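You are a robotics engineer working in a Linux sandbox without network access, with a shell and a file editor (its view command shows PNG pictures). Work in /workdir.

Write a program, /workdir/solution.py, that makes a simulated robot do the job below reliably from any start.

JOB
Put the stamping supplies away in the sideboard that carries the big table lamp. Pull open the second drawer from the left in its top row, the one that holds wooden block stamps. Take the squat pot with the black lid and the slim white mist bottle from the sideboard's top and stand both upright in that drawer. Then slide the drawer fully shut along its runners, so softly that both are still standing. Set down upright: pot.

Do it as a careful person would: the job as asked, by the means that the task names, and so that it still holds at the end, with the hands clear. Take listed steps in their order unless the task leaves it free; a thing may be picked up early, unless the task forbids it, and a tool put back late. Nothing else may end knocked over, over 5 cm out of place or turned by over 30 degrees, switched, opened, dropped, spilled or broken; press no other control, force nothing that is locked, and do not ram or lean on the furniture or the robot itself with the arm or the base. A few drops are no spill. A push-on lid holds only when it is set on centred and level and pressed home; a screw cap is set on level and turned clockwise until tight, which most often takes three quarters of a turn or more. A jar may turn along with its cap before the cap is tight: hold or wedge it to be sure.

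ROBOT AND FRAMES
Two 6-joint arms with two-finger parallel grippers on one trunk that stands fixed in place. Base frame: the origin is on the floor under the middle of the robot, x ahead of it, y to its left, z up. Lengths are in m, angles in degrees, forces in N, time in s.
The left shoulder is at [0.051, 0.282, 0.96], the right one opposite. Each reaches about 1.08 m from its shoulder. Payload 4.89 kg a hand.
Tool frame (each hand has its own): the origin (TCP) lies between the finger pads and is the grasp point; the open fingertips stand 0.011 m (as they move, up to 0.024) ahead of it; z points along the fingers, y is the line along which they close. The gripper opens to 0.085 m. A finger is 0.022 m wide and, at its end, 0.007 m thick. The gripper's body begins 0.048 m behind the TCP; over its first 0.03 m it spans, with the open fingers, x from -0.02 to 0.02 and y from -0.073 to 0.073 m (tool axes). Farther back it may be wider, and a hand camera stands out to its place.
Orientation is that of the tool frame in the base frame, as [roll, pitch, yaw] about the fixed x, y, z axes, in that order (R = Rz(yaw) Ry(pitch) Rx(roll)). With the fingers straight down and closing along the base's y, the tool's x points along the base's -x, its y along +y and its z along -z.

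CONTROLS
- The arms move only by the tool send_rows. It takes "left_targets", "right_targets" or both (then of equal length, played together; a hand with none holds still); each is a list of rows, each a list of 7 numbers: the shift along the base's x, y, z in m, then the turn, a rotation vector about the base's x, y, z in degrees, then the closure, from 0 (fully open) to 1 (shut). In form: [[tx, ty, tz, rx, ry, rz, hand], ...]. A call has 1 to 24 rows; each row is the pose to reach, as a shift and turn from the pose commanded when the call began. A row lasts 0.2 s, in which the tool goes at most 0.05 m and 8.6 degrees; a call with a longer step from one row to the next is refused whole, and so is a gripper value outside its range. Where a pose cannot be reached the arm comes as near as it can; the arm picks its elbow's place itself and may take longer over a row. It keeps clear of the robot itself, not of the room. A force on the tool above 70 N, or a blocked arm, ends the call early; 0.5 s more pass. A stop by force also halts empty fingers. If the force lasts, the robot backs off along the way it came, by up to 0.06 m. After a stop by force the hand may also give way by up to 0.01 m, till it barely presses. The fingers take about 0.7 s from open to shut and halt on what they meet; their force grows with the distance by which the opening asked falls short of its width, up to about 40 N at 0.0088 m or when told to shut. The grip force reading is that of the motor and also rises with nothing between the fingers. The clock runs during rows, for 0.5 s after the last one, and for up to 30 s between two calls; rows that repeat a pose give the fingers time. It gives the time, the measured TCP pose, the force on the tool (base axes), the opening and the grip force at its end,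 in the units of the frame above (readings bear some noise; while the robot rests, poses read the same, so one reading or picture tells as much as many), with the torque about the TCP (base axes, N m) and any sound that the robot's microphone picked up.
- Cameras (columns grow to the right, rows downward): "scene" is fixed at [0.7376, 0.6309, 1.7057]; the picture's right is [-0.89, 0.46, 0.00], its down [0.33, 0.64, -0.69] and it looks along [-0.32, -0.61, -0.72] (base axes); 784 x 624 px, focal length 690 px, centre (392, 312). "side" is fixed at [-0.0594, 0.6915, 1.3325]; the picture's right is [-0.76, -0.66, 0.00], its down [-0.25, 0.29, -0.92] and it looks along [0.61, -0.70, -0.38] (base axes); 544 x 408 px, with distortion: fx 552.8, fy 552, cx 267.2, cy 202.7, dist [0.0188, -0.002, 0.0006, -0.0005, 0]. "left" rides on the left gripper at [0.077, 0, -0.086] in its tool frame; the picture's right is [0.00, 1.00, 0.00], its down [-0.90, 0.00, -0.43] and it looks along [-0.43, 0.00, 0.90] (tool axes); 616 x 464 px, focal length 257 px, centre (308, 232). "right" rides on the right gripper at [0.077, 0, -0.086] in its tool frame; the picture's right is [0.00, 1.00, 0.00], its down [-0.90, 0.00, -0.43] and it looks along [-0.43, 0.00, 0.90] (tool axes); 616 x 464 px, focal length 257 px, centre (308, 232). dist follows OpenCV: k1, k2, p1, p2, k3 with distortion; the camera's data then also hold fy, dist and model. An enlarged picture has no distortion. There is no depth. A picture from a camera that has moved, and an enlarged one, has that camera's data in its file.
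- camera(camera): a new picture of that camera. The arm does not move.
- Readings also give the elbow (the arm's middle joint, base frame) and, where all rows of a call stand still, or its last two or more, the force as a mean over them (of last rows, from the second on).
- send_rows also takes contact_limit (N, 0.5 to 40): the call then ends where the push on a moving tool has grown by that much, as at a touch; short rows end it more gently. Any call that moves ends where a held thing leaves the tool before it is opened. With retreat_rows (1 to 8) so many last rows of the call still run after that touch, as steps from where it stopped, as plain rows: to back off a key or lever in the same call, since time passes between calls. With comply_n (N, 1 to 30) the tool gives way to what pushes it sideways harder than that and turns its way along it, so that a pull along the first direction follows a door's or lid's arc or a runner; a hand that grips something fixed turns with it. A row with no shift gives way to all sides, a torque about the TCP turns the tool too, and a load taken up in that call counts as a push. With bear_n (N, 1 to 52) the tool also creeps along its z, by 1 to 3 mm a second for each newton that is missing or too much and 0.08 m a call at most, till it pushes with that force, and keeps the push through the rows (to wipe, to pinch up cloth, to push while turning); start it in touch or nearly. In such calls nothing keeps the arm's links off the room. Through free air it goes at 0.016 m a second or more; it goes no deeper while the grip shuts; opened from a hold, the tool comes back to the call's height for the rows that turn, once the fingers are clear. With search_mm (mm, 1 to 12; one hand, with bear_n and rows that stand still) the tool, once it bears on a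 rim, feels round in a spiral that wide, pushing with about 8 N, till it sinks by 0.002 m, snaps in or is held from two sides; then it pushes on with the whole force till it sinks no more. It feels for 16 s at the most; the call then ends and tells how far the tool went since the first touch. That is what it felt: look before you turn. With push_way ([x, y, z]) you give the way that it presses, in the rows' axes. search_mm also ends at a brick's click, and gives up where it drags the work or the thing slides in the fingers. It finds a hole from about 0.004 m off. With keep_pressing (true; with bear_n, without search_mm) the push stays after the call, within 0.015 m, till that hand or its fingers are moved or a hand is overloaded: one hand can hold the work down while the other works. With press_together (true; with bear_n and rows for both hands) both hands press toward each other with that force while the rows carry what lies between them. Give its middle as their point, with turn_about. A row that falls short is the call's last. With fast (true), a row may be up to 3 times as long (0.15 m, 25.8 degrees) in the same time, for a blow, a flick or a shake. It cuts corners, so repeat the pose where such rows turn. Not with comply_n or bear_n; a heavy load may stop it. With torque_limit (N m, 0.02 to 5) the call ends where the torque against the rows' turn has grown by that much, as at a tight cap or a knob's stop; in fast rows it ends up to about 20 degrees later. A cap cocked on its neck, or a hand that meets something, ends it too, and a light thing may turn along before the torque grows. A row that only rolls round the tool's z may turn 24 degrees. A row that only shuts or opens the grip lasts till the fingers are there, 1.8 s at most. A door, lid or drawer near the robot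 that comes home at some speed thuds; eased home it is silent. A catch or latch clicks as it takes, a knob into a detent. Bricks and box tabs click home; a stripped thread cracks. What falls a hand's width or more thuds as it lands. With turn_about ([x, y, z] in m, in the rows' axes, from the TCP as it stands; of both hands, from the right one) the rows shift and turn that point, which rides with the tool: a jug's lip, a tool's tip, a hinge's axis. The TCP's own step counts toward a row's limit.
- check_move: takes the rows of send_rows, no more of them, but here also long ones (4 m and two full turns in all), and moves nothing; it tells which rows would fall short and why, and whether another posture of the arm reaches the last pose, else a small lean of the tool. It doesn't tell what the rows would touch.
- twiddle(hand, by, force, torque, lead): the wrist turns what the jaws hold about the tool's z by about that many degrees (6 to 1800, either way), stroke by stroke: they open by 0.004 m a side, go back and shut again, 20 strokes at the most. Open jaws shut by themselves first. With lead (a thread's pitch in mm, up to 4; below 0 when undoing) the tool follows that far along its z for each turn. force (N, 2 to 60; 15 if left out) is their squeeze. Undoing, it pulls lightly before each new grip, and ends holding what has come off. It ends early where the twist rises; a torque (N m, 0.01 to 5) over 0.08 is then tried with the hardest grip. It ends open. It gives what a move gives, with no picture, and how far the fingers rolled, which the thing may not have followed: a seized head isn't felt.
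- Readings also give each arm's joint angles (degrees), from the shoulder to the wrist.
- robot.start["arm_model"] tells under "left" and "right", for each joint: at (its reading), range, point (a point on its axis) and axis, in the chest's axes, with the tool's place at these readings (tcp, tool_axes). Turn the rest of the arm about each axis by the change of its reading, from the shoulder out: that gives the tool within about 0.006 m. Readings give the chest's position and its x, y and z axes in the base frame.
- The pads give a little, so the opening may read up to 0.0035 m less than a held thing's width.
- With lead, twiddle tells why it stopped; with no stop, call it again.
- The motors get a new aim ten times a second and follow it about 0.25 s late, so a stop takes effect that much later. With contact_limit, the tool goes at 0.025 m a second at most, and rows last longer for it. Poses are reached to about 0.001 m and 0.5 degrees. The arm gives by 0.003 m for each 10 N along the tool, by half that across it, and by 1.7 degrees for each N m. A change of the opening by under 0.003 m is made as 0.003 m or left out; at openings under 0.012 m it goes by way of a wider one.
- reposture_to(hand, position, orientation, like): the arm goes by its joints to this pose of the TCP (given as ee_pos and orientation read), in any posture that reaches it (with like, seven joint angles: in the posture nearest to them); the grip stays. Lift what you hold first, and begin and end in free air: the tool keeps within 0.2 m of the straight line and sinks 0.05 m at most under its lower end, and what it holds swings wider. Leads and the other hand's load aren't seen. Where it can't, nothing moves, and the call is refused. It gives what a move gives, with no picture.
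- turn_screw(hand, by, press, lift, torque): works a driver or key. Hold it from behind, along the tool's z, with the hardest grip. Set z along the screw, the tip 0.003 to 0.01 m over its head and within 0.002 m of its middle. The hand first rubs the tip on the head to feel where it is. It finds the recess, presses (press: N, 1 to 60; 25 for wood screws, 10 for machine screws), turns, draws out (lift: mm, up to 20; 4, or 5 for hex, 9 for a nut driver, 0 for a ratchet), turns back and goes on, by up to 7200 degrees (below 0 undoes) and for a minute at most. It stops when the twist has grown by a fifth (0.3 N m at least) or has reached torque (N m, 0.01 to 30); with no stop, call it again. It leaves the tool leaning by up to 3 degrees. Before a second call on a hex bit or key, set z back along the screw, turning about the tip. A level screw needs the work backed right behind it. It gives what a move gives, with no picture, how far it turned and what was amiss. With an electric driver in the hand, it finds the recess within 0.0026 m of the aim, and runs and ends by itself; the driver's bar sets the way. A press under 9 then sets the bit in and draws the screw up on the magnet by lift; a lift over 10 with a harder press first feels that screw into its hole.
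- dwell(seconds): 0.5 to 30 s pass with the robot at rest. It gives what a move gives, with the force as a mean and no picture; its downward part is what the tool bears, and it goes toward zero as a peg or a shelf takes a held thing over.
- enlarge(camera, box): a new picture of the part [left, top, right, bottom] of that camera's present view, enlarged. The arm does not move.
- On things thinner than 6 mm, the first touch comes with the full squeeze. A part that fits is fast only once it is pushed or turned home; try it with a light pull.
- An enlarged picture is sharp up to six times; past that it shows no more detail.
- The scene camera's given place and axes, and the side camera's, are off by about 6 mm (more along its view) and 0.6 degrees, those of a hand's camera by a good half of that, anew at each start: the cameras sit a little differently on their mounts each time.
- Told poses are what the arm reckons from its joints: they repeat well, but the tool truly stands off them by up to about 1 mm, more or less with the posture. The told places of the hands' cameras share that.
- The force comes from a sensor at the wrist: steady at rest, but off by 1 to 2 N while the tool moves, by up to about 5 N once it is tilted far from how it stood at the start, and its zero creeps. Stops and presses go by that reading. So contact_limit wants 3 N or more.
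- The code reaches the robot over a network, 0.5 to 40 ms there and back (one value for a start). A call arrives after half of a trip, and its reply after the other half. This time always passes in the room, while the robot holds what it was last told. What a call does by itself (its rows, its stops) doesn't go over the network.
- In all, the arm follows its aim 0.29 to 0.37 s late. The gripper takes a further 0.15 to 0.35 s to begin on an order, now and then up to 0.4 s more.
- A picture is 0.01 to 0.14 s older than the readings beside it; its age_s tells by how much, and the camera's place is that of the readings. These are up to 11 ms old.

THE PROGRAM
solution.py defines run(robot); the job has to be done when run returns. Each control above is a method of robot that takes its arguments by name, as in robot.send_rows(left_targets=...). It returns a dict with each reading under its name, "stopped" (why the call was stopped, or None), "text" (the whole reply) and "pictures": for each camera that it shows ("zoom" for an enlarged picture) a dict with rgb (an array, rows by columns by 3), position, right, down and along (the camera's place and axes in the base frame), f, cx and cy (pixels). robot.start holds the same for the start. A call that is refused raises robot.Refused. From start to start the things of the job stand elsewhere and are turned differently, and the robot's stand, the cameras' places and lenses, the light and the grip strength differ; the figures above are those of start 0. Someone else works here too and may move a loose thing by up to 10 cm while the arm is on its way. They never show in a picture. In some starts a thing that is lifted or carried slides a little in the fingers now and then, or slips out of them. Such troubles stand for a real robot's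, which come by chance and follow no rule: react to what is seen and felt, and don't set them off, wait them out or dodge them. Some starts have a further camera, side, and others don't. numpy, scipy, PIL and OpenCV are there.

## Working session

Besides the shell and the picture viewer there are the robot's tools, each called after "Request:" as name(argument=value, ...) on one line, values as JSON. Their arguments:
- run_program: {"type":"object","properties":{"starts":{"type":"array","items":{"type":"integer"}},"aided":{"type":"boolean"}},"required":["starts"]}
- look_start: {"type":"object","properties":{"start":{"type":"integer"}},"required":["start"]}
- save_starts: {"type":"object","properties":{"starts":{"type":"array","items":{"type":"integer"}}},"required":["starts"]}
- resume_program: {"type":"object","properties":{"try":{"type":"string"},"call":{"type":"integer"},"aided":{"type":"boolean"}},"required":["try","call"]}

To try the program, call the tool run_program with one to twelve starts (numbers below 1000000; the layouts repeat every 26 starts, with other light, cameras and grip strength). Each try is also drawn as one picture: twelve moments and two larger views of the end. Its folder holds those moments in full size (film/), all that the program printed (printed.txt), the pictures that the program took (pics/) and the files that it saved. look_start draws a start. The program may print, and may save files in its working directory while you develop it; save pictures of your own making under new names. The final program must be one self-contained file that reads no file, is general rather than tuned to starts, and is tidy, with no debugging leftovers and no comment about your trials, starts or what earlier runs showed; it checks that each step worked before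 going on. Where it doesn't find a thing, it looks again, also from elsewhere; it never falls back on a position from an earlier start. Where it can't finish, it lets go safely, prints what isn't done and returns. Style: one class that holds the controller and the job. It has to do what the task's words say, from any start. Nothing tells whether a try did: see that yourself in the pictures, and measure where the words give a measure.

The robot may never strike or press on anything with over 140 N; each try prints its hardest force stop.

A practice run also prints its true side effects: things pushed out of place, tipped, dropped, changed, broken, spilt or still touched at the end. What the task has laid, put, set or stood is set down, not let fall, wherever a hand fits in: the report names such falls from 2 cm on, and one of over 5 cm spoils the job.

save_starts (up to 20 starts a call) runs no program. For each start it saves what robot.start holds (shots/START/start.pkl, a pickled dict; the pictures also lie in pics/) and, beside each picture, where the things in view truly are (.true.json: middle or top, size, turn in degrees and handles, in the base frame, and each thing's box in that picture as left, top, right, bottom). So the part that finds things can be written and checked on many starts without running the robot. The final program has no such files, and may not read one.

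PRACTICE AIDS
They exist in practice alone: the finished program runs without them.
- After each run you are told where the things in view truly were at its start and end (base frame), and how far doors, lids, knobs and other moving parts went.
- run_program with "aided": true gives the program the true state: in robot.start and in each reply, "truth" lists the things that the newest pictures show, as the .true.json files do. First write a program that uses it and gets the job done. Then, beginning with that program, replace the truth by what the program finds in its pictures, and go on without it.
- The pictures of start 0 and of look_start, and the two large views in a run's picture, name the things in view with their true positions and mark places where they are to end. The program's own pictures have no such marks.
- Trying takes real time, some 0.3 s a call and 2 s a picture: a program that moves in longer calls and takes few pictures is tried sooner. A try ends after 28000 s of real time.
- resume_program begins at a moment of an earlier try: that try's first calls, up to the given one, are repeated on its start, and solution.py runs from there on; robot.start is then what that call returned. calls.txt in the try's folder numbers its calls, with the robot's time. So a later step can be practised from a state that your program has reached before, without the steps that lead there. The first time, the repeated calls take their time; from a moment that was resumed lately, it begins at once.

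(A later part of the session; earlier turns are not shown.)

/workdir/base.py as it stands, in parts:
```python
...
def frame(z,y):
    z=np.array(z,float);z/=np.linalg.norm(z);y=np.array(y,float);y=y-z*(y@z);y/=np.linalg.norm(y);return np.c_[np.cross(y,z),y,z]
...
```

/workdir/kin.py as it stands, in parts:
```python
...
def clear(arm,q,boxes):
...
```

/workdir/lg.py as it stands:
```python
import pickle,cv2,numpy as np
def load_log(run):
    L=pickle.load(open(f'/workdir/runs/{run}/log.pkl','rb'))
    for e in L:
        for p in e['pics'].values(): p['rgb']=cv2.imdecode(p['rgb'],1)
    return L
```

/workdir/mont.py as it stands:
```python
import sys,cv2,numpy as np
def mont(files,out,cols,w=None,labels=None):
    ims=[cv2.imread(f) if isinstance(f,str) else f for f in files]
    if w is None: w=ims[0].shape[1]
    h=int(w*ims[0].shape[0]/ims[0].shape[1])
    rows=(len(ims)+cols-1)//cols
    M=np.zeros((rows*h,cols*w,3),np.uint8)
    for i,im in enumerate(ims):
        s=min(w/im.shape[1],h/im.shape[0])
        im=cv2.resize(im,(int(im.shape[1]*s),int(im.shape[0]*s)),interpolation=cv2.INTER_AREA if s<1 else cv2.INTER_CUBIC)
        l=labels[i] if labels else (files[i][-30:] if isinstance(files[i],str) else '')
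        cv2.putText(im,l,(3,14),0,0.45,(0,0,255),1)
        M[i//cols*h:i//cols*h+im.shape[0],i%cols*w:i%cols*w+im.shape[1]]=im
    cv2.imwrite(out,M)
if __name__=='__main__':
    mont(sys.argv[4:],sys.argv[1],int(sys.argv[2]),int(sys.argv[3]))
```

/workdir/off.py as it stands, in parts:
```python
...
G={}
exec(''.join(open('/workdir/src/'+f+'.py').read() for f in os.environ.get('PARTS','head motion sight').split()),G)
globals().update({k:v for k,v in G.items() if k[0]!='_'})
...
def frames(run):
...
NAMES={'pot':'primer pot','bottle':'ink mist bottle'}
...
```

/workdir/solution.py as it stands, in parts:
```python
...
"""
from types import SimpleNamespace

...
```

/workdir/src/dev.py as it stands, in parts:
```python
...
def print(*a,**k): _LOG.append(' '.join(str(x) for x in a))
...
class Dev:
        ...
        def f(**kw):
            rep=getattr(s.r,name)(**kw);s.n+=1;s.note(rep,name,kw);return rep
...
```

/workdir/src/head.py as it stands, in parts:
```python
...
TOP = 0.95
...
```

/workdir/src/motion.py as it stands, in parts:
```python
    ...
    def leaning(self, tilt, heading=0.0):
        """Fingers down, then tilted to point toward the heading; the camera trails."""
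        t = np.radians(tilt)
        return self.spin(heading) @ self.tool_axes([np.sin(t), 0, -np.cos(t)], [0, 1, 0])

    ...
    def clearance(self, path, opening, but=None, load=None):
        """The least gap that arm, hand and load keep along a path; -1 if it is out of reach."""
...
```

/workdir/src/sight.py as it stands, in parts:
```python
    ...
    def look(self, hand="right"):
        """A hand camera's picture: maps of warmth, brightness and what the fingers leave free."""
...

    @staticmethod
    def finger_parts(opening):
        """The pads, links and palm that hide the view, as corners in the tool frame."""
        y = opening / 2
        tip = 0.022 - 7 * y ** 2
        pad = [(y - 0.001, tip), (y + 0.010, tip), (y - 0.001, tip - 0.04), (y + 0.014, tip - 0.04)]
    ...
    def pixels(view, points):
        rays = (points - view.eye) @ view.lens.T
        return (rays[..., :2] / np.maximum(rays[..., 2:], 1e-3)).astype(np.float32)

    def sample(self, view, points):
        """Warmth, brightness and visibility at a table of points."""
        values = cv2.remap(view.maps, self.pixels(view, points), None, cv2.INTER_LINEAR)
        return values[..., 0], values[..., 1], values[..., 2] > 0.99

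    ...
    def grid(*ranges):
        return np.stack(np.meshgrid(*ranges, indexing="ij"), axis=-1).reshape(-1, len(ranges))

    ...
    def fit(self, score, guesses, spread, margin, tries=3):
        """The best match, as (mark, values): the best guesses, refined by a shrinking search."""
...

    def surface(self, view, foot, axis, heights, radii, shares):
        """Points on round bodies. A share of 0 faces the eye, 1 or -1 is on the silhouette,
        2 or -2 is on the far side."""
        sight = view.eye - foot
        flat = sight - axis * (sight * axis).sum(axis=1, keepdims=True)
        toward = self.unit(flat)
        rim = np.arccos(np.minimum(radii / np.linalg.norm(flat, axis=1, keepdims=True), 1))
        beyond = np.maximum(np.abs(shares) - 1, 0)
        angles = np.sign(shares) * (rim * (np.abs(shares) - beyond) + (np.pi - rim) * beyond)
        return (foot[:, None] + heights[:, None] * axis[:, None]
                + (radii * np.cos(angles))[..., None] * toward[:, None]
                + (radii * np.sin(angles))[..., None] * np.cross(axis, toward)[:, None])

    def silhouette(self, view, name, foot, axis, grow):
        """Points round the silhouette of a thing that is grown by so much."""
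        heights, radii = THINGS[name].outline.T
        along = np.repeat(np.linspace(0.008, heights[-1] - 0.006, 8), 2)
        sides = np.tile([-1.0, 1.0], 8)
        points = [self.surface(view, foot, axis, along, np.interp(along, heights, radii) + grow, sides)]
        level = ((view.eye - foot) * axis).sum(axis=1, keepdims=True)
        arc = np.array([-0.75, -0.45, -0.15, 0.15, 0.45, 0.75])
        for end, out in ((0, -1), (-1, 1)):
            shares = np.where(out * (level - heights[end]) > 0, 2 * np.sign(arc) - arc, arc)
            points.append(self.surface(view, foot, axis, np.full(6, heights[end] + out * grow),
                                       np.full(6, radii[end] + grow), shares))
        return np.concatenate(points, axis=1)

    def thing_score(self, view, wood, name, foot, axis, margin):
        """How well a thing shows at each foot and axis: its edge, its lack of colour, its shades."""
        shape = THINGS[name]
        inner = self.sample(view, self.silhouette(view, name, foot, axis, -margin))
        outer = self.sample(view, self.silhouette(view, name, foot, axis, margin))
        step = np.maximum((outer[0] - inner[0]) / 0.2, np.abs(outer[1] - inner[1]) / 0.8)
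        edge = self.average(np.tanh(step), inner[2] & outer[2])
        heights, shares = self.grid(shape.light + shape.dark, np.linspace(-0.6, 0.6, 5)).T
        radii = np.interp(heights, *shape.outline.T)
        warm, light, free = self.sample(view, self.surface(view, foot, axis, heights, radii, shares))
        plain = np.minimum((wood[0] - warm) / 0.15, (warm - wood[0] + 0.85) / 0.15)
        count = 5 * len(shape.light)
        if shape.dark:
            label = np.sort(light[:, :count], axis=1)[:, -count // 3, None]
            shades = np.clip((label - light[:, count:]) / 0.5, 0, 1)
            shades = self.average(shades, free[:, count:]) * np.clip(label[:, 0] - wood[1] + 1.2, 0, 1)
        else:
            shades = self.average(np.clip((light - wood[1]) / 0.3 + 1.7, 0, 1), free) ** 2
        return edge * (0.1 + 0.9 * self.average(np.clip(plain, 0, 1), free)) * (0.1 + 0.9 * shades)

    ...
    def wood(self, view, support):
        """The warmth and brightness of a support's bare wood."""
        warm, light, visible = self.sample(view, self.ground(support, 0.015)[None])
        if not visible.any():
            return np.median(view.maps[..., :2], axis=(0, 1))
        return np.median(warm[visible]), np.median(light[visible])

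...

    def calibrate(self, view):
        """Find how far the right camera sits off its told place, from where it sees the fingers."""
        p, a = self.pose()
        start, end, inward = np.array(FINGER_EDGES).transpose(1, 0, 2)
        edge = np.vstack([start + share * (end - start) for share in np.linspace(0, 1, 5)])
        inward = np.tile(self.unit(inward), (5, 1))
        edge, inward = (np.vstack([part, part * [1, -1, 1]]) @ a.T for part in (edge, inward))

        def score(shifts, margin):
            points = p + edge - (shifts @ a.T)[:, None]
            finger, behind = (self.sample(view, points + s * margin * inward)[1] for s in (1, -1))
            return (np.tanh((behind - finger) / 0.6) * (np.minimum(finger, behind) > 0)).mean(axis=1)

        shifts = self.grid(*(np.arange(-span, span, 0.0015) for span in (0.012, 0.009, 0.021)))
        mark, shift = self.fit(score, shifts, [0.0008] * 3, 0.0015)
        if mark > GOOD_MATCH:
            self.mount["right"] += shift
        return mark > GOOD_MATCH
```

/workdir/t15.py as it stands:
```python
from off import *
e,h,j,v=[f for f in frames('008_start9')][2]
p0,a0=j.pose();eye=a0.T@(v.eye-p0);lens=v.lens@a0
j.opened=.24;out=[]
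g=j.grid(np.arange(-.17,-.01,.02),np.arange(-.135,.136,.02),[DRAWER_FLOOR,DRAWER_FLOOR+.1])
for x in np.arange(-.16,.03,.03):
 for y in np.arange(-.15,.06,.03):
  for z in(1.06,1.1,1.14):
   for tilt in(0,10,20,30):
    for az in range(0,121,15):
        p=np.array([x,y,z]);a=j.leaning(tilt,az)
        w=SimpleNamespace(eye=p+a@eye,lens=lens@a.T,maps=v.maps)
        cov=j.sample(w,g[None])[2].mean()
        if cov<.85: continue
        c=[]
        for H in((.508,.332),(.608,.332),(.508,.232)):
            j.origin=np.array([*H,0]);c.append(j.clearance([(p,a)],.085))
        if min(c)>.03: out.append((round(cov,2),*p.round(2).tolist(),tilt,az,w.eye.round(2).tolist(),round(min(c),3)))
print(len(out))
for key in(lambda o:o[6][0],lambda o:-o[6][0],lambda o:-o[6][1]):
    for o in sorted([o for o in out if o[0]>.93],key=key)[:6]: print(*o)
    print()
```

```bash
cd /workdir && cat >> t15.py <<'E'
E
python3 - <<'E'
import re
s=open('/workdir/t15.py').read()
s=s[:s.index('for x in np.arange(-.16')]+'''
def rep(p,tilt,az,g):
    p=np.array(p);a=j.leaning(tilt,az);w=SimpleNamespace(eye=p+a@eye,lens=lens@a.T,maps=v.maps);c=[]
    for H in((.508,.332),(.608,.332),(.508,.232),(.608,.232)):
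        j.origin=np.array([*H,0]);c.append(round(j.clearance([(p,a)],.085),3))
    print(p,tilt,az,'cov',j.sample(w,g[None])[2].mean().round(2),w.eye.round(2),c)
for x in(((-.09,-.03,1.08),15,30),((-.09,-.03,1.1),15,40),((-.09,-.05,1.1),15,40),((-.1,0,1.1),15,45),((-.03,-.06,1.1),15,90),((-.03,-.06,1.1),20,100),((-.09,-.1,1.1),25,70)): rep(*x,g)
g=j.grid(np.arange(.03,.4,.02),np.arange(-.9,-.25,.02),[TOP,TOP+.1])
for x in(((.05,-.6,1.27),25,0),((.05,-.6,1.27),30,0),((.03,-.6,1.3),28,0),((.05,-.78,1.25),25,15),((.03,-.4,1.25),25,-15),((-.02,-.2,1.2),20,0),((-.04,-.33,1.17),25,20)): rep(*x,g)
'''
open('/workdir/t15.py','w').write(s)
E
python3 t15.py
```

```text
[-0.09 -0.03  1.08] 15 30 cov 0.98 [-0.18 -0.08  1.14] [0.142, 0.142, 0.142, 0.142]
[-0.09 -0.03  1.1 ] 15 40 cov 0.97 [-0.17 -0.09  1.16] [0.138, 0.156, 0.153, 0.157]
[-0.09 -0.05  1.1 ] 15 40 cov 0.99 [-0.17 -0.11  1.16] [0.14, 0.157, 0.156, 0.157]
[-0.1  0.   1.1] 15 45 cov 0.95 [-0.17 -0.07  1.16] [0.139, 0.157, 0.153, 0.159]
[-0.03 -0.06  1.1 ] 15 90 cov 1.0 [-0.03 -0.16  1.16] [0.06, 0.074, 0.074, 0.074]
[-0.03 -0.06  1.1 ] 20 100 cov 1.0 [-0.01 -0.16  1.15] [0.057, 0.071, 0.071, 0.071]
[-0.09 -0.1   1.1 ] 25 70 cov 1.0 [-0.13 -0.2   1.14] [0.145, 0.145, 0.145, 0.145]
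[ 0.05 -0.6   1.27] 25 0 cov 0.99 [-0.06 -0.6   1.31] [0.255, 0.255, 0.255, 0.255]
[ 0.05 -0.6   1.27] 30 0 cov 0.99 [-0.06 -0.6   1.3 ] [0.257, 0.257, 0.257, 0.257]
[ 0.03 -0.6   1.3 ] 28 0 cov 1.0 [-0.08 -0.6   1.34] [0.264, 0.264, 0.264, 0.264]
[ 0.05 -0.78  1.25] 25 15 cov 0.96 [-0.06 -0.81  1.29] [0.212, 0.212, 0.212, 0.212]
[ 0.03 -0.4   1.25] 25 -15 cov 0.97 [-0.08 -0.37  1.29] [0.088, 0.088, 0.088, 0.088]
[-0.02 -0.2   1.2 ] 20 0 cov 0.61 [-0.13 -0.2   1.25] [0.109, 0.109, 0.109, 0.109]
[-0.04 -0.33  1.17] 25 20 cov 0.56 [-0.14 -0.37  1.21] [0.144, 0.144, 0.144, 0.144]
```

```bash
cd /workdir && cat > src/head.py <<'E'
"""Put the primer pot and the mist bottle away in the sideboard's stamp drawer.

The left hand's camera finds the sideboard; the right hand does the work. From then
on all places are in the sideboard's frame: its origin is on the floor under the middle
of the shut drawer's handle, x points into the sideboard, y to the left and z up.
A pose is a pair of the TCP's place and the tool's axes.
"""
from types import SimpleNamespace

import cv2
import numpy as np
from scipy.spatial.transform import Rotation

UP = np.array([0.0, 0.0, 1.0])

# The furniture.
TOP, DRAWER_FLOOR = 0.95, 0.763
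HANDLE, HANDLE_ROD = np.array([0.0, 0.0, 0.86]), 0.0115
DRAWER_PITCH, STROKE = 0.3625, 0.24
ROOM = [  # boxes that the arm keeps out of
    [(0.018, -2.0, 0.0), (0.50, 0.55, TOP)],         # carcass and window sill
    [(-0.006, -2.0, 0.85), (0.02, -0.30, 0.87)],     # the neighbours' handles
    [(0.50, -2.0, 0.0), (0.60, 1.0, 2.5)],           # window
    [(0.117, -0.287, 1.05), (0.347, 0.233, 1.375)],  # lamp shade
    [(0.165, -0.175, TOP), (0.30, 0.25, 1.05)],      # lamp foot
    [(0.07, -1.30, TOP), (0.42, -0.925, 1.02)],      # typewriter keys
    [(0.22, -1.33, TOP), (0.42, -0.90, 1.11)],       # typewriter carriage
]
DRAWER = [  # the same for the drawer, when shut
    [(0.033, -0.172, 0.755), (0.053, 0.172, 0.935)],    # front
    [(0.05, -0.168, 0.755), (0.40, -0.152, 0.885)],     # right wall
    [(0.05, 0.152, 0.755), (0.40, 0.168, 0.885)],       # left wall
    [(0.05, -0.16, 0.74), (0.40, 0.16, DRAWER_FLOOR)],  # floor
]
STANDING_ROOM = [(0.02, -0.92, TOP), (0.42, 0.2, 1.09)]  # where loose things may be
STAMP_HEIGHT = 0.028

# The things: outline as (height, radius), the heights that are light and dark,
# the height at which the pads take them and the hand's tilts for that.
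THINGS = {
    "pot": SimpleNamespace(
        outline=np.array([(0, 0.0255), (0.053, 0.0255), (0.054, 0.027), (0.068, 0.027)]),
        light=[0.023, 0.030, 0.037, 0.044], dark=[0.010, 0.061], hold=0.031, tilts=(25, 10, 45)),
    "bottle": SimpleNamespace(
        outline=np.array([(0, 0.021), (0.085, 0.021), (0.100, 0.011), (0.135, 0.011)]),
        light=[0.015, 0.035, 0.055, 0.075, 0.105, 0.125], dark=[], hold=0.064, tilts=(36, 45)),
}

# The right arm (its shoulder in the base frame) and its hand.
SHOULDER = np.array([0.06, -0.42, 0.96])
UPPER_ARM, FOREARM, WRIST_OFFSET, WRIST_LINK, TOOL_LENGTH = 0.425, 0.392, 0.134, 0.1, 0.242
FULL_OPENING, CALIBRATION_OPENING, HANDLE_OPENING = 0.085, 0.034, 0.028
PADS = np.array([0.0, 0.0, 0.008])  # the point between the pads that holds a thing
FINGER_EDGES = [  # one side's outline at the calibration opening: from, to, inward
    [(0.0131, 0.0568, -0.0517), (0.0155, 0.0458, -0.0297), (0, -1, -0.6)],
    [(0.0128, 0.0276, -0.0149), (0.0112, 0.0282, 0.0057), (0, -1, 0)],
    [(0.0101, 0.0180, 0.0204), (0.0101, 0.0200, 0.0204), (0, 0, -1)],
    [(-0.011, 0.0171, 0.0170), (-0.011, 0.0173, -0.0119), (0, 1, 0)],
    [(0.0104, 0.0047, -0.0493), (0.0110, 0.0087, -0.0490), (0, 0, -1)],
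]

# Stations of the hands as (x, y, z, tilt, heading); the left hand's are in the base frame.
LEFT_VIEWS = [(0.36, 0.45, 1.27, 15, 0), (0.34, 0.55, 1.2, 20, 0), (0.33, 0.35, 1.32, 10, 0)]
LEFT_PARKING = [(0.36, 0.62, 1.3, 0, 20), (0.15, 0.72, 1.3, 0, 70)]
VIEWS = {
    TOP: [(0.03, -0.6, 1.3, 28, 0), (0.03, -0.78, 1.24, 22, 10), (0.02, -0.4, 1.24, 22, -10),
          (-0.02, -0.15, 1.2, 20, 10)],
    DRAWER_FLOOR: [(-0.09, -0.05, 1.1, 15, 40), (-0.03, -0.06, 1.1, 15, 90)],
}
GATE = (-0.1, -0.3, 1.16, 25, 20)
LANE = [(0.07, -0.34, 10), (0.065, -0.1, 20)]  # a carried thing's way past the lamp: x, y, heading
HOVER = 0.19  # a hand this far over a support is above both things
GOOD_MATCH, FAIR_MATCH = 0.55, 0.3


class PutAway:
    """The controller and the job."""

    def __init__(self, robot):
        self.robot = robot
        self.state = dict(robot.start)
        self.closure = {"left": 0.0, "right": 0.0}
        self.mount = {"left": np.zeros(3), "right": np.zeros(3)}  # the cameras' own errors
        self.origin, self.axes = np.zeros(3), np.eye(3)
        self.opened = 0.0
        self.stamps = {TOP: [], DRAWER_FLOOR: []}
        self.seen = {}  # by name: foot, axis and support
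        self.held = None  # foot and axis in the tool frame
        self.placed = set()
        self.misses = 0
E
cat > src/motion.py <<'E'

    # ---------------------------------------------------------------- geometry

    @staticmethod
    def unit(vectors):
        return vectors / (np.linalg.norm(vectors, axis=-1, keepdims=True) + 1e-12)

    @staticmethod
    def grid(*ranges):
        return np.stack(np.meshgrid(*ranges, indexing="ij"), axis=-1).reshape(-1, len(ranges))

    @staticmethod
    def spin(degrees):
        return Rotation.from_euler("z", degrees, degrees=True).as_matrix()

    @staticmethod
    def tool_axes(along, closing):
        return np.column_stack([np.cross(closing, along), closing, along])

    def leaning(self, tilt, heading):
        """Fingers down, then tilted to point toward the heading; the camera trails."""
        t = np.radians(tilt)
        return self.spin(heading) @ self.tool_axes([np.sin(t), 0, -np.cos(t)], [0, 1, 0])

    @staticmethod
    def heading(a):
        return np.degrees(np.arctan2(-a[0, 1], a[1, 1]))

    def station(self, x, y, z, tilt, heading):
        return np.array([x, y, z]), self.leaning(tilt, heading)

    @staticmethod
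    def raised(pose, height):
        return np.r_[pose[0][:2], max(pose[0][2], height)], pose[1]

    def handle_pose(self, back=0.0):
        """The grip on the handle's rod: from above and from the right, where the arm has room."""
        pitch, slant = np.radians([45, 37])
        front = np.array([np.cos(pitch), 0, -np.sin(pitch)])
        along = np.cos(slant) * front + [0, np.sin(slant), 0]
        axes = self.tool_axes(along, [np.sin(pitch), 0, np.cos(pitch)])
        return HANDLE - [self.opened, 0, 0] - (back + 0.005) * along, axes

    def holding(self, load, foot, heading):
        """The pose that has a held thing upright with its foot at a place."""
        side = self.unit([0, 1, 0] - load.axis[1] * load.axis)
        a = self.spin(heading) @ np.array([np.cross(side, load.axis), side, load.axis])
        return foot - a @ load.foot, a

    def way_out(self, pose, support):
        """From a grasp: a little back along the fingers, then straight up."""
        back = (pose[0] - 0.02 * pose[1][:, 2], pose[1])
        return [pose, back, self.raised(back, support + HOVER)]

    @staticmethod
    def trace(path, step, turn, ease=False):
        """The poses along a path, at most step metres and turn degrees apart."""
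        poses = []
        for (p, a), (q, b) in zip(path, path[1:]):
            twist = Rotation.from_matrix(b @ a.T).as_rotvec()
            count = max(np.linalg.norm(q - p) / step, np.degrees(np.linalg.norm(twist)) / turn)
            if count < 0.01:
                continue
            k = np.arange(np.ceil(count) + 2 * ease)
            shares = np.cumsum(np.minimum(np.minimum(k + 1, len(k) - k), 3 if ease else 1))
            shares = shares[:, None] / shares[-1]
            poses += zip(p + shares * (q - p), Rotation.from_rotvec(shares * twist).as_matrix() @ a)
        return poses

    # ---------------------------------------------------------------- controller

    def pose(self, hand="right"):
        turn = Rotation.from_euler("xyz", self.state[f"{hand}_orientation"], degrees=True)
        place = np.array(self.state[f"{hand}_ee_pos"]) - self.origin
        return self.axes.T @ place, self.axes.T @ turn.as_matrix()

    def width(self):
        return self.state["right_width"]

    def support(self):
        """The surface under the right hand."""
        x, y, _ = self.pose()[0]
        return DRAWER_FLOOR if x < 0.02 and y > -0.2 else TOP

    def rows(self, poses, hand="right"):
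        p, a = self.pose(hand)
        turns = [Rotation.from_matrix(b @ a.T).as_rotvec(degrees=True) for _, b in poses]
        return {f"{hand}_targets": [
            [*(self.axes @ (q - p)).tolist(), *(self.axes @ turn).tolist(), self.closure[hand]]
            for (q, _), turn in zip(poses, turns)]}

    def move(self, *path, hand="right", step=0.04, turn=7.0, **limits):
        """Follow a path. Tells whether its end was reached with no stop."""
        poses = self.trace([self.pose(hand), *path], step, turn, ease=not limits)
        for first in range(0, len(poses), 24):
            part = poses[first:first + 24]
            self.state.update(self.robot.send_rows(**self.rows(part, hand), **limits))
            (p, a), (q, b) = self.pose(hand), part[-1]
            if (self.state["stopped"] or np.linalg.norm(q - p) > 0.008
                    or Rotation.from_matrix(b @ a.T).magnitude() > np.radians(1.5)):
                return False
        return True

    def fingers(self, opening):
        closure = float(np.clip(1 - opening / FULL_OPENING, 0, 1))
        if closure != self.closure["right"]:
            self.closure["right"] = closure
            self.state.update(self.robot.send_rows(**self.rows([self.pose()])))

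    def reachable(self, path):
        return "fall short" not in self.robot.check_move(**self.rows(path))["text"]

    def travel(self, goal):
        """Take the empty hand through free air, by the first way that keeps well clear."""
        here, gate = self.pose(), self.station(*GATE)
        rise, above = (self.raised(pose, 1.1) for pose in (here, goal))
        ways = [[goal], [rise, goal], [above, goal], [rise, above, goal], [rise, gate, goal],
                [rise, gate, above, goal]]
        gaps = [self.clearance([here, *way], self.width(), wary=True) for way in ways]
        for index in np.argsort(-np.minimum(gaps, 0.02).round(3), kind="stable"):
            if gaps[index] > 0 and self.reachable(ways[index]):
                return self.move(*ways[index])
        return False

    def withdraw(self):
        """Take the open hand off what it stands round, up into free air."""
        _, back, above = self.way_out(self.pose(), self.support())
        self.move(back, step=0.012)
        self.move(above, step=0.025)

    # ---------------------------------------------------------------- clearance

    def arm_balls(self, p, a):
        """The right arm's wrist and forearm as balls for each pose; None if one is out of reach."""
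        shoulder = self.axes.T @ (SHOULDER - self.origin)
        along = a[:, :, 2]
        wrist = p - TOOL_LENGTH * along
        dx, dy, _ = (wrist - shoulder).T
        swing = np.arctan2(dy, dx) - np.arcsin(np.minimum(WRIST_OFFSET / np.hypot(dx, dy), 1))
        side = np.column_stack([-np.sin(swing), np.cos(swing), 0 * swing])
        back = self.unit(np.cross(side, along))
        knee = wrist + WRIST_LINK * back
        end = knee - WRIST_OFFSET * side
        span = np.linalg.norm(end - shoulder, axis=1, keepdims=True)
        if (np.hypot(dx, dy).min() < 2 * WRIST_OFFSET
                or np.abs((side * along).sum(axis=1)).max() > 0.95
                or (back * a[:, :, 0]).sum(axis=1).min() < np.cos(np.radians(168))
                or span.min() < 0.2 or span.max() > UPPER_ARM + FOREARM - 0.012):
            return None
        line = (end - shoulder) / span
        out = (span ** 2 + UPPER_ARM ** 2 - FOREARM ** 2) / (2 * span)
        elbow = shoulder + out * line + np.sqrt(UPPER_ARM ** 2 - out ** 2) * np.cross(line, side)
        centres = [wrist - 0.025 * along, (wrist + knee) / 2, knee + 0.022 * back, knee,
                   (knee + end) / 2, end - 0.025 * side]
        centres += [end + share * (elbow - end) for share in (0.0, 0.15, 0.3, 0.45, 0.6, 0.8)]
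        return np.insert(np.stack(centres, axis=1), 3, 0.042, axis=2)

    @staticmethod
    def hand_balls(opening):
        """The gripper and its camera as balls (x, y, z, radius) in the tool frame."""
        y = opening / 2
        balls = [(0.08, 0, -0.098, 0.023), (0.05, 0, -0.114, 0.012), (-0.042, 0, -0.1, 0.023),
                 (0, 0, -0.075, 0.027)]
        balls += [(0, 0, z, 0.041) for z in (-0.11, -0.14, -0.17, -0.2, -0.23)]
        for s in (-1, 1):
            balls += [(x, s * (y + 0.003), 0.018 - 6 * y ** 2, 0.005) for x in (-0.007, 0.007)]
            balls += [(0, s * (y + 0.006), -0.004, 0.012), (0, s * (y + 0.009), -0.028, 0.016),
                      (0, s * (0.028 + 0.6 * y), -0.058, 0.02), (0, s * 0.04, -0.088, 0.02)]
        return np.array(balls)

    @staticmethod
    def thing_balls(thing):
        heights, radii = THINGS[thing.name].outline.T
        along = np.linspace(radii[0], heights[-1] - 0.7 * radii[-1], 7)
        centres = thing.foot + np.outer(along, thing.axis)
        return np.column_stack([centres, np.interp(along, heights, radii)])

    def obstacles(self, wary):
        boxes = [*ROOM, *(np.array(DRAWER) - [self.opened, 0, 0])]
        boxes += [[(x - 0.03, y - 0.03, TOP), (x + 0.03, y + 0.03, z)] for x, y, z in self.stamps[TOP]]
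        boxes += [[(x - 0.028, y - 0.1, DRAWER_FLOOR), (x + 0.028, y + 0.1, z)]
                  for x, y, z in self.stamps[DRAWER_FLOOR]]
        return np.array(boxes + [STANDING_ROOM] * wary)

    def clearance(self, path, opening, but=None, load=None, wary=False):
        """The least gap that arm, hand and load keep along a path; -1 if it is out of reach."""
        p, a = map(np.array, zip(path[0], *self.trace(path, 0.015, 6.0)))
        arm = self.arm_balls(p, a)
        if arm is None:
            return -1.0
        own = np.vstack([self.hand_balls(opening), *([self.thing_balls(load)] if load else [])])
        centres = np.hstack([arm[..., :3], p[:, None] + own[:, :3] @ a.transpose(0, 2, 1)])[:, :, None]
        low, high = self.obstacles(wary).transpose(1, 0, 2)
        gaps = [np.linalg.norm(centres - np.clip(centres, low, high), axis=3)]
        for other in (self.thing_balls(thing) for thing in self.seen.values() if thing.name != but):
            gaps.append(np.linalg.norm(centres - other[:, :3], axis=3) - other[:, 3] - 0.004)
        radii = np.r_[arm[0, :, 3], own[:, 3]]
        return float((np.concatenate(gaps, axis=2).min(axis=2) - radii).min())
E
cat > src/plan.py <<'E'

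    # ---------------------------------------------------------------- planning

    @staticmethod
    def choose(options, wanted):
        """Of (gap, plan) pairs, the first plan with the wanted gap, else the roomiest, or None."""
        widest, best = 0.002, None
        for gap, plan in options:
            if gap >= wanted:
                return plan
            if gap > widest + 0.001:
                widest, best = gap, plan
        return best

    def plan_grasp(self, thing):
        """How to take a thing so that it can go on from there, or None."""
        shape = THINGS[thing.name]
        upright = thing.axis[2] > 0.9
        if upright:
            liked = (10, 40, -20)[self.misses % 3]
            headings = sorted(range(-120, 121, 15), key=lambda heading: abs(heading - liked))
            turns = [self.leaning(tilt, heading) for tilt in shape.tilts for heading in headings]
        else:
            heading = np.degrees(np.arctan2(thing.axis[1], thing.axis[0]))
            turns = [self.leaning(sign * tilt, heading + 90 + 90 * sign)
                     for tilt in (45, 30, 15, 0) for sign in (-1, 1)]

        def options():
            for a in turns:
                p = thing.foot + shape.hold * thing.axis - a @ PADS
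                path = self.way_out((p, a), thing.support)
                load = SimpleNamespace(name=thing.name, foot=a.T @ (thing.foot - p), axis=a.T @ thing.axis)
                for opening in (FULL_OPENING, 2 * shape.outline[0, 1] + 0.018):
                    gap = self.clearance(path, opening, thing.name)
                    if gap > 0 and (upright or self.plan_landing(path[0], load, TOP)):
                        yield gap, SimpleNamespace(thing=thing, path=path, opening=opening, load=load)

        return self.choose(options(), 0.012 if upright else 0.004)

    def plan_route(self, pose, load):
        """Stops (x, y, z, heading) that take a thing, as low as can be, to the edge over the drawer."""
        start = np.r_[(pose[0] + pose[1] @ load.foot)[:2], self.heading(pose[1])]
        lane = [stop for stop in LANE[:-1] if stop[1] > start[1] + 0.02] + LANE[-1:]
        chance = np.random.default_rng(0)
        detours = [chance.uniform((0.06, -0.88, -45), (0.3, -0.33, 100), (count, 3))
                   for count in [0] + [1] * 150 + [2] * 600]
        routes = [np.vstack([start, detour, lane]) for detour in detours]
        routes.sort(key=lambda stops: np.linalg.norm(np.diff(stops, axis=0) * [1, 1, 0.001], axis=1).sum())

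        def gap(stops):
            path = [self.holding(load, stop[:3], stop[3]) for stop in stops]
            return self.clearance(path, 2 * THINGS[load.name].outline[0, 1], load.name, load)

        first = np.insert(start, 2, TOP + 0.02)
        wanted = np.clip(gap([first]) - 0.002, 0.001, 0.014)
        for lift in (0.02, 0.045, 0.09, 0.155):
            for route in routes[:150]:
                stops = np.insert(route, 2, TOP + lift, axis=1)
                if gap([first, *stops]) > wanted:
                    return stops
        return None

    def plan_landing(self, pose, load, support):
        """The way from a pose to a free spot on a support, with the held thing upright; or None."""
        p, a = pose
        if support == TOP:
            spots = np.vstack([p[:2] + (a @ PADS)[:2],
                               self.grid([0.06, 0.1, 0.15, 0.2], np.arange(-0.85, -0.3, 0.06))])
            choices = [(*spot, self.heading(a) + turn) for spot in spots[spots[:, 0] > 0.045]
                       for turn in range(-180, 180, 20)]
            choices.sort(key=lambda c: np.linalg.norm(c[:2] - p[:2]) + abs(c[2] - self.heading(a)) / 1000)
        else:
            choices = self.grid(np.array([0.145, 0.16, 0.13, 0.175]) - self.opened,
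                                np.arange(0.1, -0.05, -0.0125), [75, 60, 90, 105, 45])
            choices = choices[np.argsort(-choices[:, 1], kind="stable")]
        width = 2 * THINGS[load.name].outline[-1 if load.name == "pot" else 0, 1]
        swing = 0.06 * (1 - (a @ load.axis)[2])

        def options():
            for x, y, heading in choices:
                spot = np.array([x, y, support])
                landed = self.holding(load, spot, heading)
                gap = self.clearance(self.way_out(landed, support), width + 0.02, load.name)
                if gap > 0.002:
                    near = self.raised(landed, landed[0][2] + 0.018)
                    height = max(near[0][2] + swing, p[2])
                    path = [self.raised(pose, height), self.raised(near, height)]
                    gap = min(gap, self.clearance([*path, near], width, load.name, load),
                              self.clearance([pose, path[0]], width, load.name) + 0.008)
                    yield gap, SimpleNamespace(path=path, spot=spot, heading=heading)

        return self.choose(options(), 0.012)
E
python3 - <<'E'
s=open('/workdir/src/sight.py').read()
a=s.index('    @staticmethod\n    def average');b=s.index('    @staticmethod\n    def marks')
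s=s[:a]+'''    @staticmethod
    def average(marks, visible):
        return (marks * visible).sum(axis=1) / np.maximum(visible.sum(axis=1), 1)

'''+s[b:]
a=s.index('    def thing_score');b=s.index('    def calibrate')
s=s[:a]+'''    def thing_score(self, view, name, foot, axis, margin, share):
        """How well a thing shows at each foot and axis: its edge, its lack of colour, its shades.
        The mark fades where less than the given share of its silhouette is in sight."""
        shape, (wood_warm, wood_light) = THINGS[name], view.wood
        inner = self.sample(view, self.silhouette(view, name, foot, axis, -margin))
        outer = self.sample(view, self.silhouette(view, name, foot, axis, margin))
        step = np.maximum((outer[0] - inner[0]) / 0.2, np.abs(outer[1] - inner[1]) / 0.8)
        shown = inner[2] & outer[2]
        edge = self.average(np.tanh(step), shown) * np.minimum(shown.mean(axis=1) / share, 1)
        heights, turns = self.grid(shape.light + shape.dark, np.linspace(-0.6, 0.6, 5)).T
        radii = np.interp(heights, *shape.outline.T)
        warm, light, free = self.sample(view, self.surface(view, foot, axis, heights, radii, turns))
        plain = np.clip(np.minimum(wood_warm - warm, warm - wood_warm + 0.85) / 0.15, 0, 1)
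        if shape.dark:
            count = 5 * len(shape.light)
            label = np.sort(light[:, :count], axis=1)[:, -count // 3, None]
            shades = self.average(np.clip((label - light[:, count:]) / 0.5, 0, 1), free[:, count:])
            shades *= np.clip(label[:, 0] - wood_light + 1.2, 0, 1)
        else:
            shades = self.average(np.clip((light - wood_light) / 0.3 + 1.7, 0, 1), free) ** 2
        return edge * (0.1 + 0.9 * self.average(plain, free)) * (0.1 + 0.9 * shades)

    def ground(self, support, step):
        """A grid of places on the sideboard's top or on the floor of the open drawer."""
        if support == TOP:
            places = self.grid(np.arange(0.02, 0.41, step), np.arange(-0.9, 0.2, step), [TOP])
            return places[(places[:, 1] < -0.2) | (places[:, 0] < 0.15)]
        return self.grid(np.arange(0.07 - self.opened, 0.03, step), np.arange(-0.135, 0.136, step),
                         [DRAWER_FLOOR])

    def look_at(self, support):
        """A picture together with the warmth and brightness of a support's bare wood."""
        view = self.look()
        warm, light, visible = self.sample(view, self.ground(support, 0.015)[None])
        if not visible.any():
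            warm, light, visible = view.maps[..., 0], view.maps[..., 1], view.maps[..., 2] > 0
        view.support, view.wood = support, (np.median(warm[visible]), np.median(light[visible]))
        return view

    def match(self, view, name, guesses, share):
        """The best match for a thing on a support. Guesses are (x, y) for one that stands,
        and (x, y, direction) for one that lies."""
        heights, radii = THINGS[name].outline.T

        def poses(values):
            place = np.insert(values[:, :2], 2, view.support, axis=1)
            if values.shape[1] == 2:
                return place, np.tile(UP, (len(values), 1))
            axis = np.column_stack([np.cos(values[:, 2]), np.sin(values[:, 2]), 0 * values[:, 2]])
            return place + radii[0] * UP - heights[-1] / 2 * axis, axis

        mark, values = self.fit(lambda v, margin: self.thing_score(view, name, *poses(v), margin, share),
                                guesses, [0.003, 0.003, 0.1][:guesses.shape[1]], 0.005)
        foot, axis = poses(values[None])
        return SimpleNamespace(name=name, foot=foot[0], axis=axis[0], support=view.support,
                               mark=mark, values=values)

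    def recognise(self, view, names):
        """Note which of the named things show on a support; the plainest is taken first."""
        names = list(names)
        while names:
            places = self.ground(view.support, 0.006)
            warm, _, visible = self.sample(view, places[:, None] + 0.02 * UP)
            standing = places[(visible & (warm < view.wood[0] - 0.08))[:, 0], :2]
            if len(standing) == 0:
                return
            lying = np.array([(*place, turn) for place in standing[::2] for turn in np.arange(0, 6.2, 0.21)])
            matches = [self.match(view, name, guesses, share)
                       for name in names for guesses, share in ((standing, 0.65), (lying, 0.9))]
            best = max(matches, key=lambda thing: thing.mark)
            if best.mark < GOOD_MATCH:
                return
            self.seen[best.name] = best
            names.remove(best.name)
            self.blank(view, best)

    def blank(self, view, thing):
        """Mark a thing's part of a picture as explained."""
        points = self.silhouette(view, thing.name, thing.foot[None], thing.axis[None], 0.002)
        mask = np.zeros(view.maps.shape[:2], np.uint8)
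        cv2.fillConvexPoly(mask, cv2.convexHull(self.pixels(view, points[0]).astype(np.int32)), 1)
        view.maps[mask > 0, 2] = 0

    def note_stamps(self, view):
        """Note where block stamps show: a dark motif on plain wood, in stacks of two in the drawer."""
        places = self.ground(view.support, 0.004) + STAMP_HEIGHT * UP
        if view.support == DRAWER_FLOOR:
            places += [0.04, 0, STAMP_HEIGHT]
        angles = np.radians(np.arange(0, 360, 30))
        ring = np.column_stack([np.cos(angles), np.sin(angles), 0 * angles])
        motif = np.vstack([radius * ring for radius in (0.003, 0.007, 0.011)])
        warm, light, visible = self.sample(view, places[:, None] + 0.021 * ring)
        dark = np.sort(self.sample(view, places[:, None] + motif)[1], axis=1)[:, :12].mean(axis=1)
        marks = (light.min(axis=1) - dark) * (visible & (warm > view.wood[0] - 0.1)).all(axis=1)
        stamps = self.stamps[view.support]
        for place in places[np.argsort(-marks)[:np.count_nonzero(marks > 0.44)]]:
            if all(np.linalg.norm(place - stamp) > 0.045 for stamp in stamps):
                stamps.append(place)

'''+s[b:]
s=s.replace('''radii, shares):
        """Points on round bodies. A share of 0 faces''','''radii, turns):
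        """Points on round bodies. A turn of 0 faces''').replace("np.abs(shares)","np.abs(turns)").replace("np.sign(shares)","np.sign(turns)").replace("shares = np.where","turns = np.where").replace("+ grow), shares))","+ grow), turns))")
s+='''
    def see_handle_row(self):
        """The places of the top row's handles, from the left end on; empty if that end isn't seen."""
        view = self.look("left")
        guesses = self.grid(np.arange(0.38, 0.76, 0.004), np.arange(-0.3, 0.95, 0.006), [HANDLE[2]])
        row = []
        while len(guesses):
            mark, place = self.fit(partial(self.handle_score, view), guesses, [0.003, 0.003, 0], 0.005)
            if mark < GOOD_MATCH:
                break
            row.append(place)
            guesses = guesses[np.abs(guesses[:, 1] - place[1]) > DRAWER_PITCH / 2]
        row = np.array(sorted(row, key=lambda place: -place[1]))
        if len(row) < 2 or np.abs(np.linalg.norm(np.diff(row, axis=0), axis=1) - DRAWER_PITCH).max() > 0.03:
            return []
        strip = row[0] + self.grid([0.05, 0.08, 0.11], [0.0], [TOP - HANDLE[2]])
        left = self.unit(row[0] - row[-1])
        warm, _, visible = self.sample(view, np.array([strip + 0.16 * left, strip + 0.225 * left]))
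        ends = visible.all() and np.median(warm[0]) - np.median(warm[1]) > 0.1
        return row if ends else []

    def see_handle(self):
        """Where the drawer's handle is, seen from close by; None if it doesn't show."""
        guesses = HANDLE + self.grid(np.arange(-0.27, 0.04, 0.004), np.arange(-0.04, 0.041, 0.008), [0])
        mark, place = self.fit(partial(self.handle_score, self.look()), guesses, [0.003, 0.003, 0], 0.004)
        return place if mark > GOOD_MATCH else None

    def see_hold(self):
        """Look how the held thing now sits in the fingers. False if it has left them."""
        if self.width() < 0.016:
            return False
        view, (p, a), held = self.look_at(self.support()), self.pose(), self.held

        def poses(values):
            length, offset, pitch, roll = values.T
            axis = np.column_stack([-np.sin(pitch) * np.cos(roll), np.sin(roll), -np.cos(pitch) * np.cos(roll)])
            across = np.column_stack([np.cos(pitch), 0 * pitch, -np.sin(pitch)])
            return PADS + offset[:, None] * across - length[:, None] * axis, axis

        def score(values, margin):
            foot, axis = poses(values)
            change = 0.1 * np.linalg.norm(axis - held.axis, axis=1) + 3 * np.abs(values[:, 1])
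            return self.thing_score(view, held.name, p + foot @ a.T, axis @ a.T, margin, 0.4) * (1 - change)

        pitch = np.arctan2(-held.axis[0], -held.axis[2])
        guesses = self.grid(np.arange(0.02, THINGS[held.name].outline[-1, 0] + 0.01, 0.003), [-0.006, 0, 0.006],
                            pitch + np.linspace(-0.6, 0.6, 13), np.linspace(-0.3, 0.3, 7))
        mark, values = self.fit(score, guesses, [0.002, 0.002, 0.05, 0.04], 0.004)
        if mark > FAIR_MATCH:
            held.foot, held.axis = (part[0] for part in poses(values[None]))
        return True
'''
open('/workdir/src/sight.py','w').write(s)
s=open('/workdir/src/head.py').read()
s=s.replace("from types import","from functools import partial\nfrom types import")
open('/workdir/src/head.py','w').write(s)
E
sed -i "s/'head motion sight'/'head motion sight plan'/" off.py
cat > t16.py <<'E'
from off import *
import sys
ims=[];lab=[]
for r in sys.argv[1:]:
    for e,h,j,v in frames(r):
        if h=='left':
            print(r,np.array(j.see_handle_row()).round(3).tolist());continue
        if not .018<j.width()<.06 or abs(j.width()-.0342)<.0006 and j.pose()[0][0]<-.02 and abs(j.pose()[1][2,1])>.5: continue
        p,a=j.pose()
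        for nm,N in NAMES.items():
            t=e['T'].get(N)
            if not t: continue
            c=a.T@(np.array(t['centre'])-j.origin-p)
            if np.linalg.norm(c)>.08: continue
            j.held=SimpleNamespace(name=nm,foot=np.zeros(3),axis=a.T@UP)
            rec=[];f=j.fit
            j.fit=lambda *x,**k:(rec.append(f(*x,**k)),rec[-1])[1]
            t0=time.time();j.see_hold();H=j.held
            d=H.foot+H.axis*THINGS[nm].outline[-1,0]/2-c
            print(' ',e['n'],nm,f'{rec[0][0]:.2f}',(rec[0][1]*[1e3,1e3,57.3,57.3]).round(0),'err',(d*1e3).round(0),'tilt',round(np.degrees(np.arccos((a@H.axis)[2]))),t['tilt'],round(time.time()-t0,1))
E
python3 t16.py 008_start1 008_start9 008_start10 008_start14
```

```text
008_start1 [[0.611, 0.645, 0.86], [0.61, 0.28, 0.86], [0.61, -0.084, 0.86]]
  25 pot 0.85 [37. -5. 34.  2.] err [-4. -0.  9.] tilt 10 0 0.2
  27 pot 0.91 [27.  2. 25.  0.] err [-3. -0. -4.] tilt 0 1 0.1
  29 pot 0.88 [36. -4. 35. -0.] err [-4. -1.  8.] tilt 10 1 0.1
  31 pot 0.94 [30.  1. 28. -1.] err [-2. -1. -0.] tilt 3 1 0.2
  33 pot 0.74 [29.  2. 40.  1.] err [-3. -1. -1.] tilt 15 1 0.1
  35 pot 0.98 [32.  1. 25. -0.] err [-1. -2.  2.] tilt 0 1 0.1
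  37 pot 0.91 [39. -6. 30. -1.] err [-4. -1. 11.] tilt 5 1 0.1
  52 bottle 0.88 [59. 10. 34. -0.] err [ 7. -0. -2.] tilt 11 0 0.2
  54 bottle 0.87 [59. 12. 34. -1.] err [ 7. -0. -3.] tilt 12 0 0.2
  56 bottle 0.60 [130.   2.  26.   3.] err [15. -3. 28.] tilt 19 5 0.2
  58 bottle 0.69 [124.  10.  23.   3.] err [17. -2. 20.] tilt 22 5 0.2
  60 bottle 0.67 [93.  3. 42. 10.] err [  4.  -3. -16.] tilt 10 14 0.2
  62 bottle 0.68 [140.   2.  25.   9.] err [ 17. -10.  31.] tilt 22 14 0.2
  64 bottle 0.62 [59.  8. 40. -2.] err [-15.   1. -44.] tilt 6 14 0.2
008_start9 [[0.554, 0.649, 0.86], [0.553, 0.281, 0.86], [0.552, -0.087, 0.86]]
  25 pot 0.88 [35. -3. 33. -1.] err [-3. -0.  7.] tilt 9 0 0.2
  27 pot 0.84 [69.  0. 25. -0.] err [-1.  0.  1.] tilt 1 0 0.1
  29 pot 0.84 [72.  2. 22. -1.] err [ 1. -0.  4.] tilt 3 0 0.1
  31 pot 0.90 [72.  1. 26. -0.] err [-1. -0.  1.] tilt 1 0 0.1
  33 pot 0.70 [71. -1. 29. -1.] err [-0.  0. -0.] tilt 4 0 0.1
  35 pot 0.92 [72.  0. 26. -0.] err [-1. -0.  2.] tilt 1 0 0.1
  37 pot 0.93 [72.  0. 26. -1.] err [-1. -0.  2.] tilt 0 0 0.1
  52 bottle 0.89 [57.  9. 33. -0.] err [ 5. -1. -3.] tilt 13 0 0.2
  54 bottle 0.86 [58.  9. 34. -0.] err [ 4.  0. -3.] tilt 11 0 0.2
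  56 bottle 0.71 [67.  6. 37. -1.] err [2. 0. 4.] tilt 8 0 0.2
  58 bottle 0.72 [67.  8. 39. -1.] err [ 4. -0.  2.] tilt 6 0 0.2
  60 bottle 0.79 [65.  3. 43. -0.] err [-2. -1.  3.] tilt 2 0 0.2
  62 bottle 0.88 [65.  3. 43. -1.] err [-2. -1.  3.] tilt 2 0 0.2
  64 bottle 0.76 [66.  4. 39. -0.] err [-0. -1.  3.] tilt 6 0 0.2
008_start10 [[0.551, 0.69, 0.86], [0.552, 0.328, 0.86], [0.553, -0.038, 0.86]]
  25 pot 0.84 [37. -5. 37.  1.] err [-4. -1.  9.] tilt 12 0 0.2
  40 pot 0.85 [36. -4. 36.  2.] err [-3. -1.  8.] tilt 11 0 0.1
  42 pot 0.79 [36. -5. 36.  2.] err [-4. -1.  9.] tilt 11 1 0.1
  44 pot 0.89 [36. -5. 36.  1.] err [-4. -1.  9.] tilt 11 0 0.2
  46 pot 0.89 [26.  7. 22. -1.] err [ 0. -1. -6.] tilt 3 1 0.2
  48 pot 0.85 [36. -7. 36.  2.] err [-7. -1. 11.] tilt 11 1 0.1
  50 pot 0.97 [29.  0. 30.  0.] err [-5. -1.  1.] tilt 5 0 0.1
  52 pot 0.90 [37. -5. 37.  0.] err [-4. -1. 10.] tilt 11 0 0.2
  67 bottle 0.88 [59. 11. 30.  0.] err [ 9. -0. -2.] tilt 15 0 0.2
  69 bottle 0.89 [59. 11. 30.  0.] err [ 8. -1. -4.] tilt 15 0 0.2
  71 bottle 0.87 [59. 12. 30.  0.] err [ 8. -0. -3.] tilt 15 0 0.2
  73 bottle 0.89 [60.  4. 39.  0.] err [ 0. -0.  1.] tilt 6 0 0.2
  75 bottle 0.79 [62.  2. 40.  0.] err [-0. -1.  5.] tilt 5 0 0.2
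  77 bottle 0.92 [62.  5. 39. -2.] err [ 3. -1.  3.] tilt 6 0 0.2
  79 bottle 0.69 [63.  0. 39.  1.] err [-0. -0.  7.] tilt 6 0 0.2
008_start14 [[0.606, 0.641, 0.86], [0.602, 0.282, 0.86], [0.599, -0.074, 0.86]]
  25 pot 0.85 [29.  1. 27. -0.] err [-3.  1. -1.] tilt 2 0 0.2
  27 pot 0.87 [29. -0. 27.  0.] err [-4.  0. -0.] tilt 2 0 0.2
  29 pot 0.88 [30.  0. 26. -1.] err [-4.  0. -1.] tilt 1 0 0.2
  31 pot 0.93 [31. -0. 27. -1.] err [-3.  0.  1.] tilt 2 0 0.1
  33 pot 0.78 [ 38. -11.  39.  -0.] err [-8.  0. 14.] tilt 14 0 0.2
  35 pot 0.97 [32.  0. 25. -0.] err [-2.  1.  2.] tilt 0 1 0.2
  37 pot 0.92 [30.  1. 24.  0.] err [-2.  1. -1.] tilt 1 0 0.2
  52 bottle 0.69 [60.  5. 37.  0.] err [2. 0. 1.] tilt 8 0 0.2
  54 bottle 0.68 [62.  5. 38.  0.] err [2. 0. 2.] tilt 7 0 0.2
  56 bottle 0.84 [85. 11. 45.  3.] err [-18.   1.  -4.] tilt 3 17 0.2
  69 bottle 0.85 [61.  9. 30.  1.] err [ 7.  0. -1.] tilt 15 0 0.2
  71 bottle 0.88 [61.  8. 31.  1.] err [ 6.  0. -2.] tilt 14 0 0.2
  73 bottle 0.89 [61.  8. 31.  1.] err [ 7.  0. -1.] tilt 14 0 0.2
  75 bottle 0.89 [62.  1. 39.  1.] err [-1.  0.  4.] tilt 6 0 0.2
  77 bottle 0.77 [64.  1. 43. -0.] err [0. 1. 5.] tilt 2 0 0.2
  79 bottle 0.86 [62.  0. 40. -0.] err [-1.  1.  4.] tilt 5 0 0.2
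  81 bottle 0.76 [64.  1. 41. -1.] err [1. 1. 5.] tilt 4 0 0.2
```

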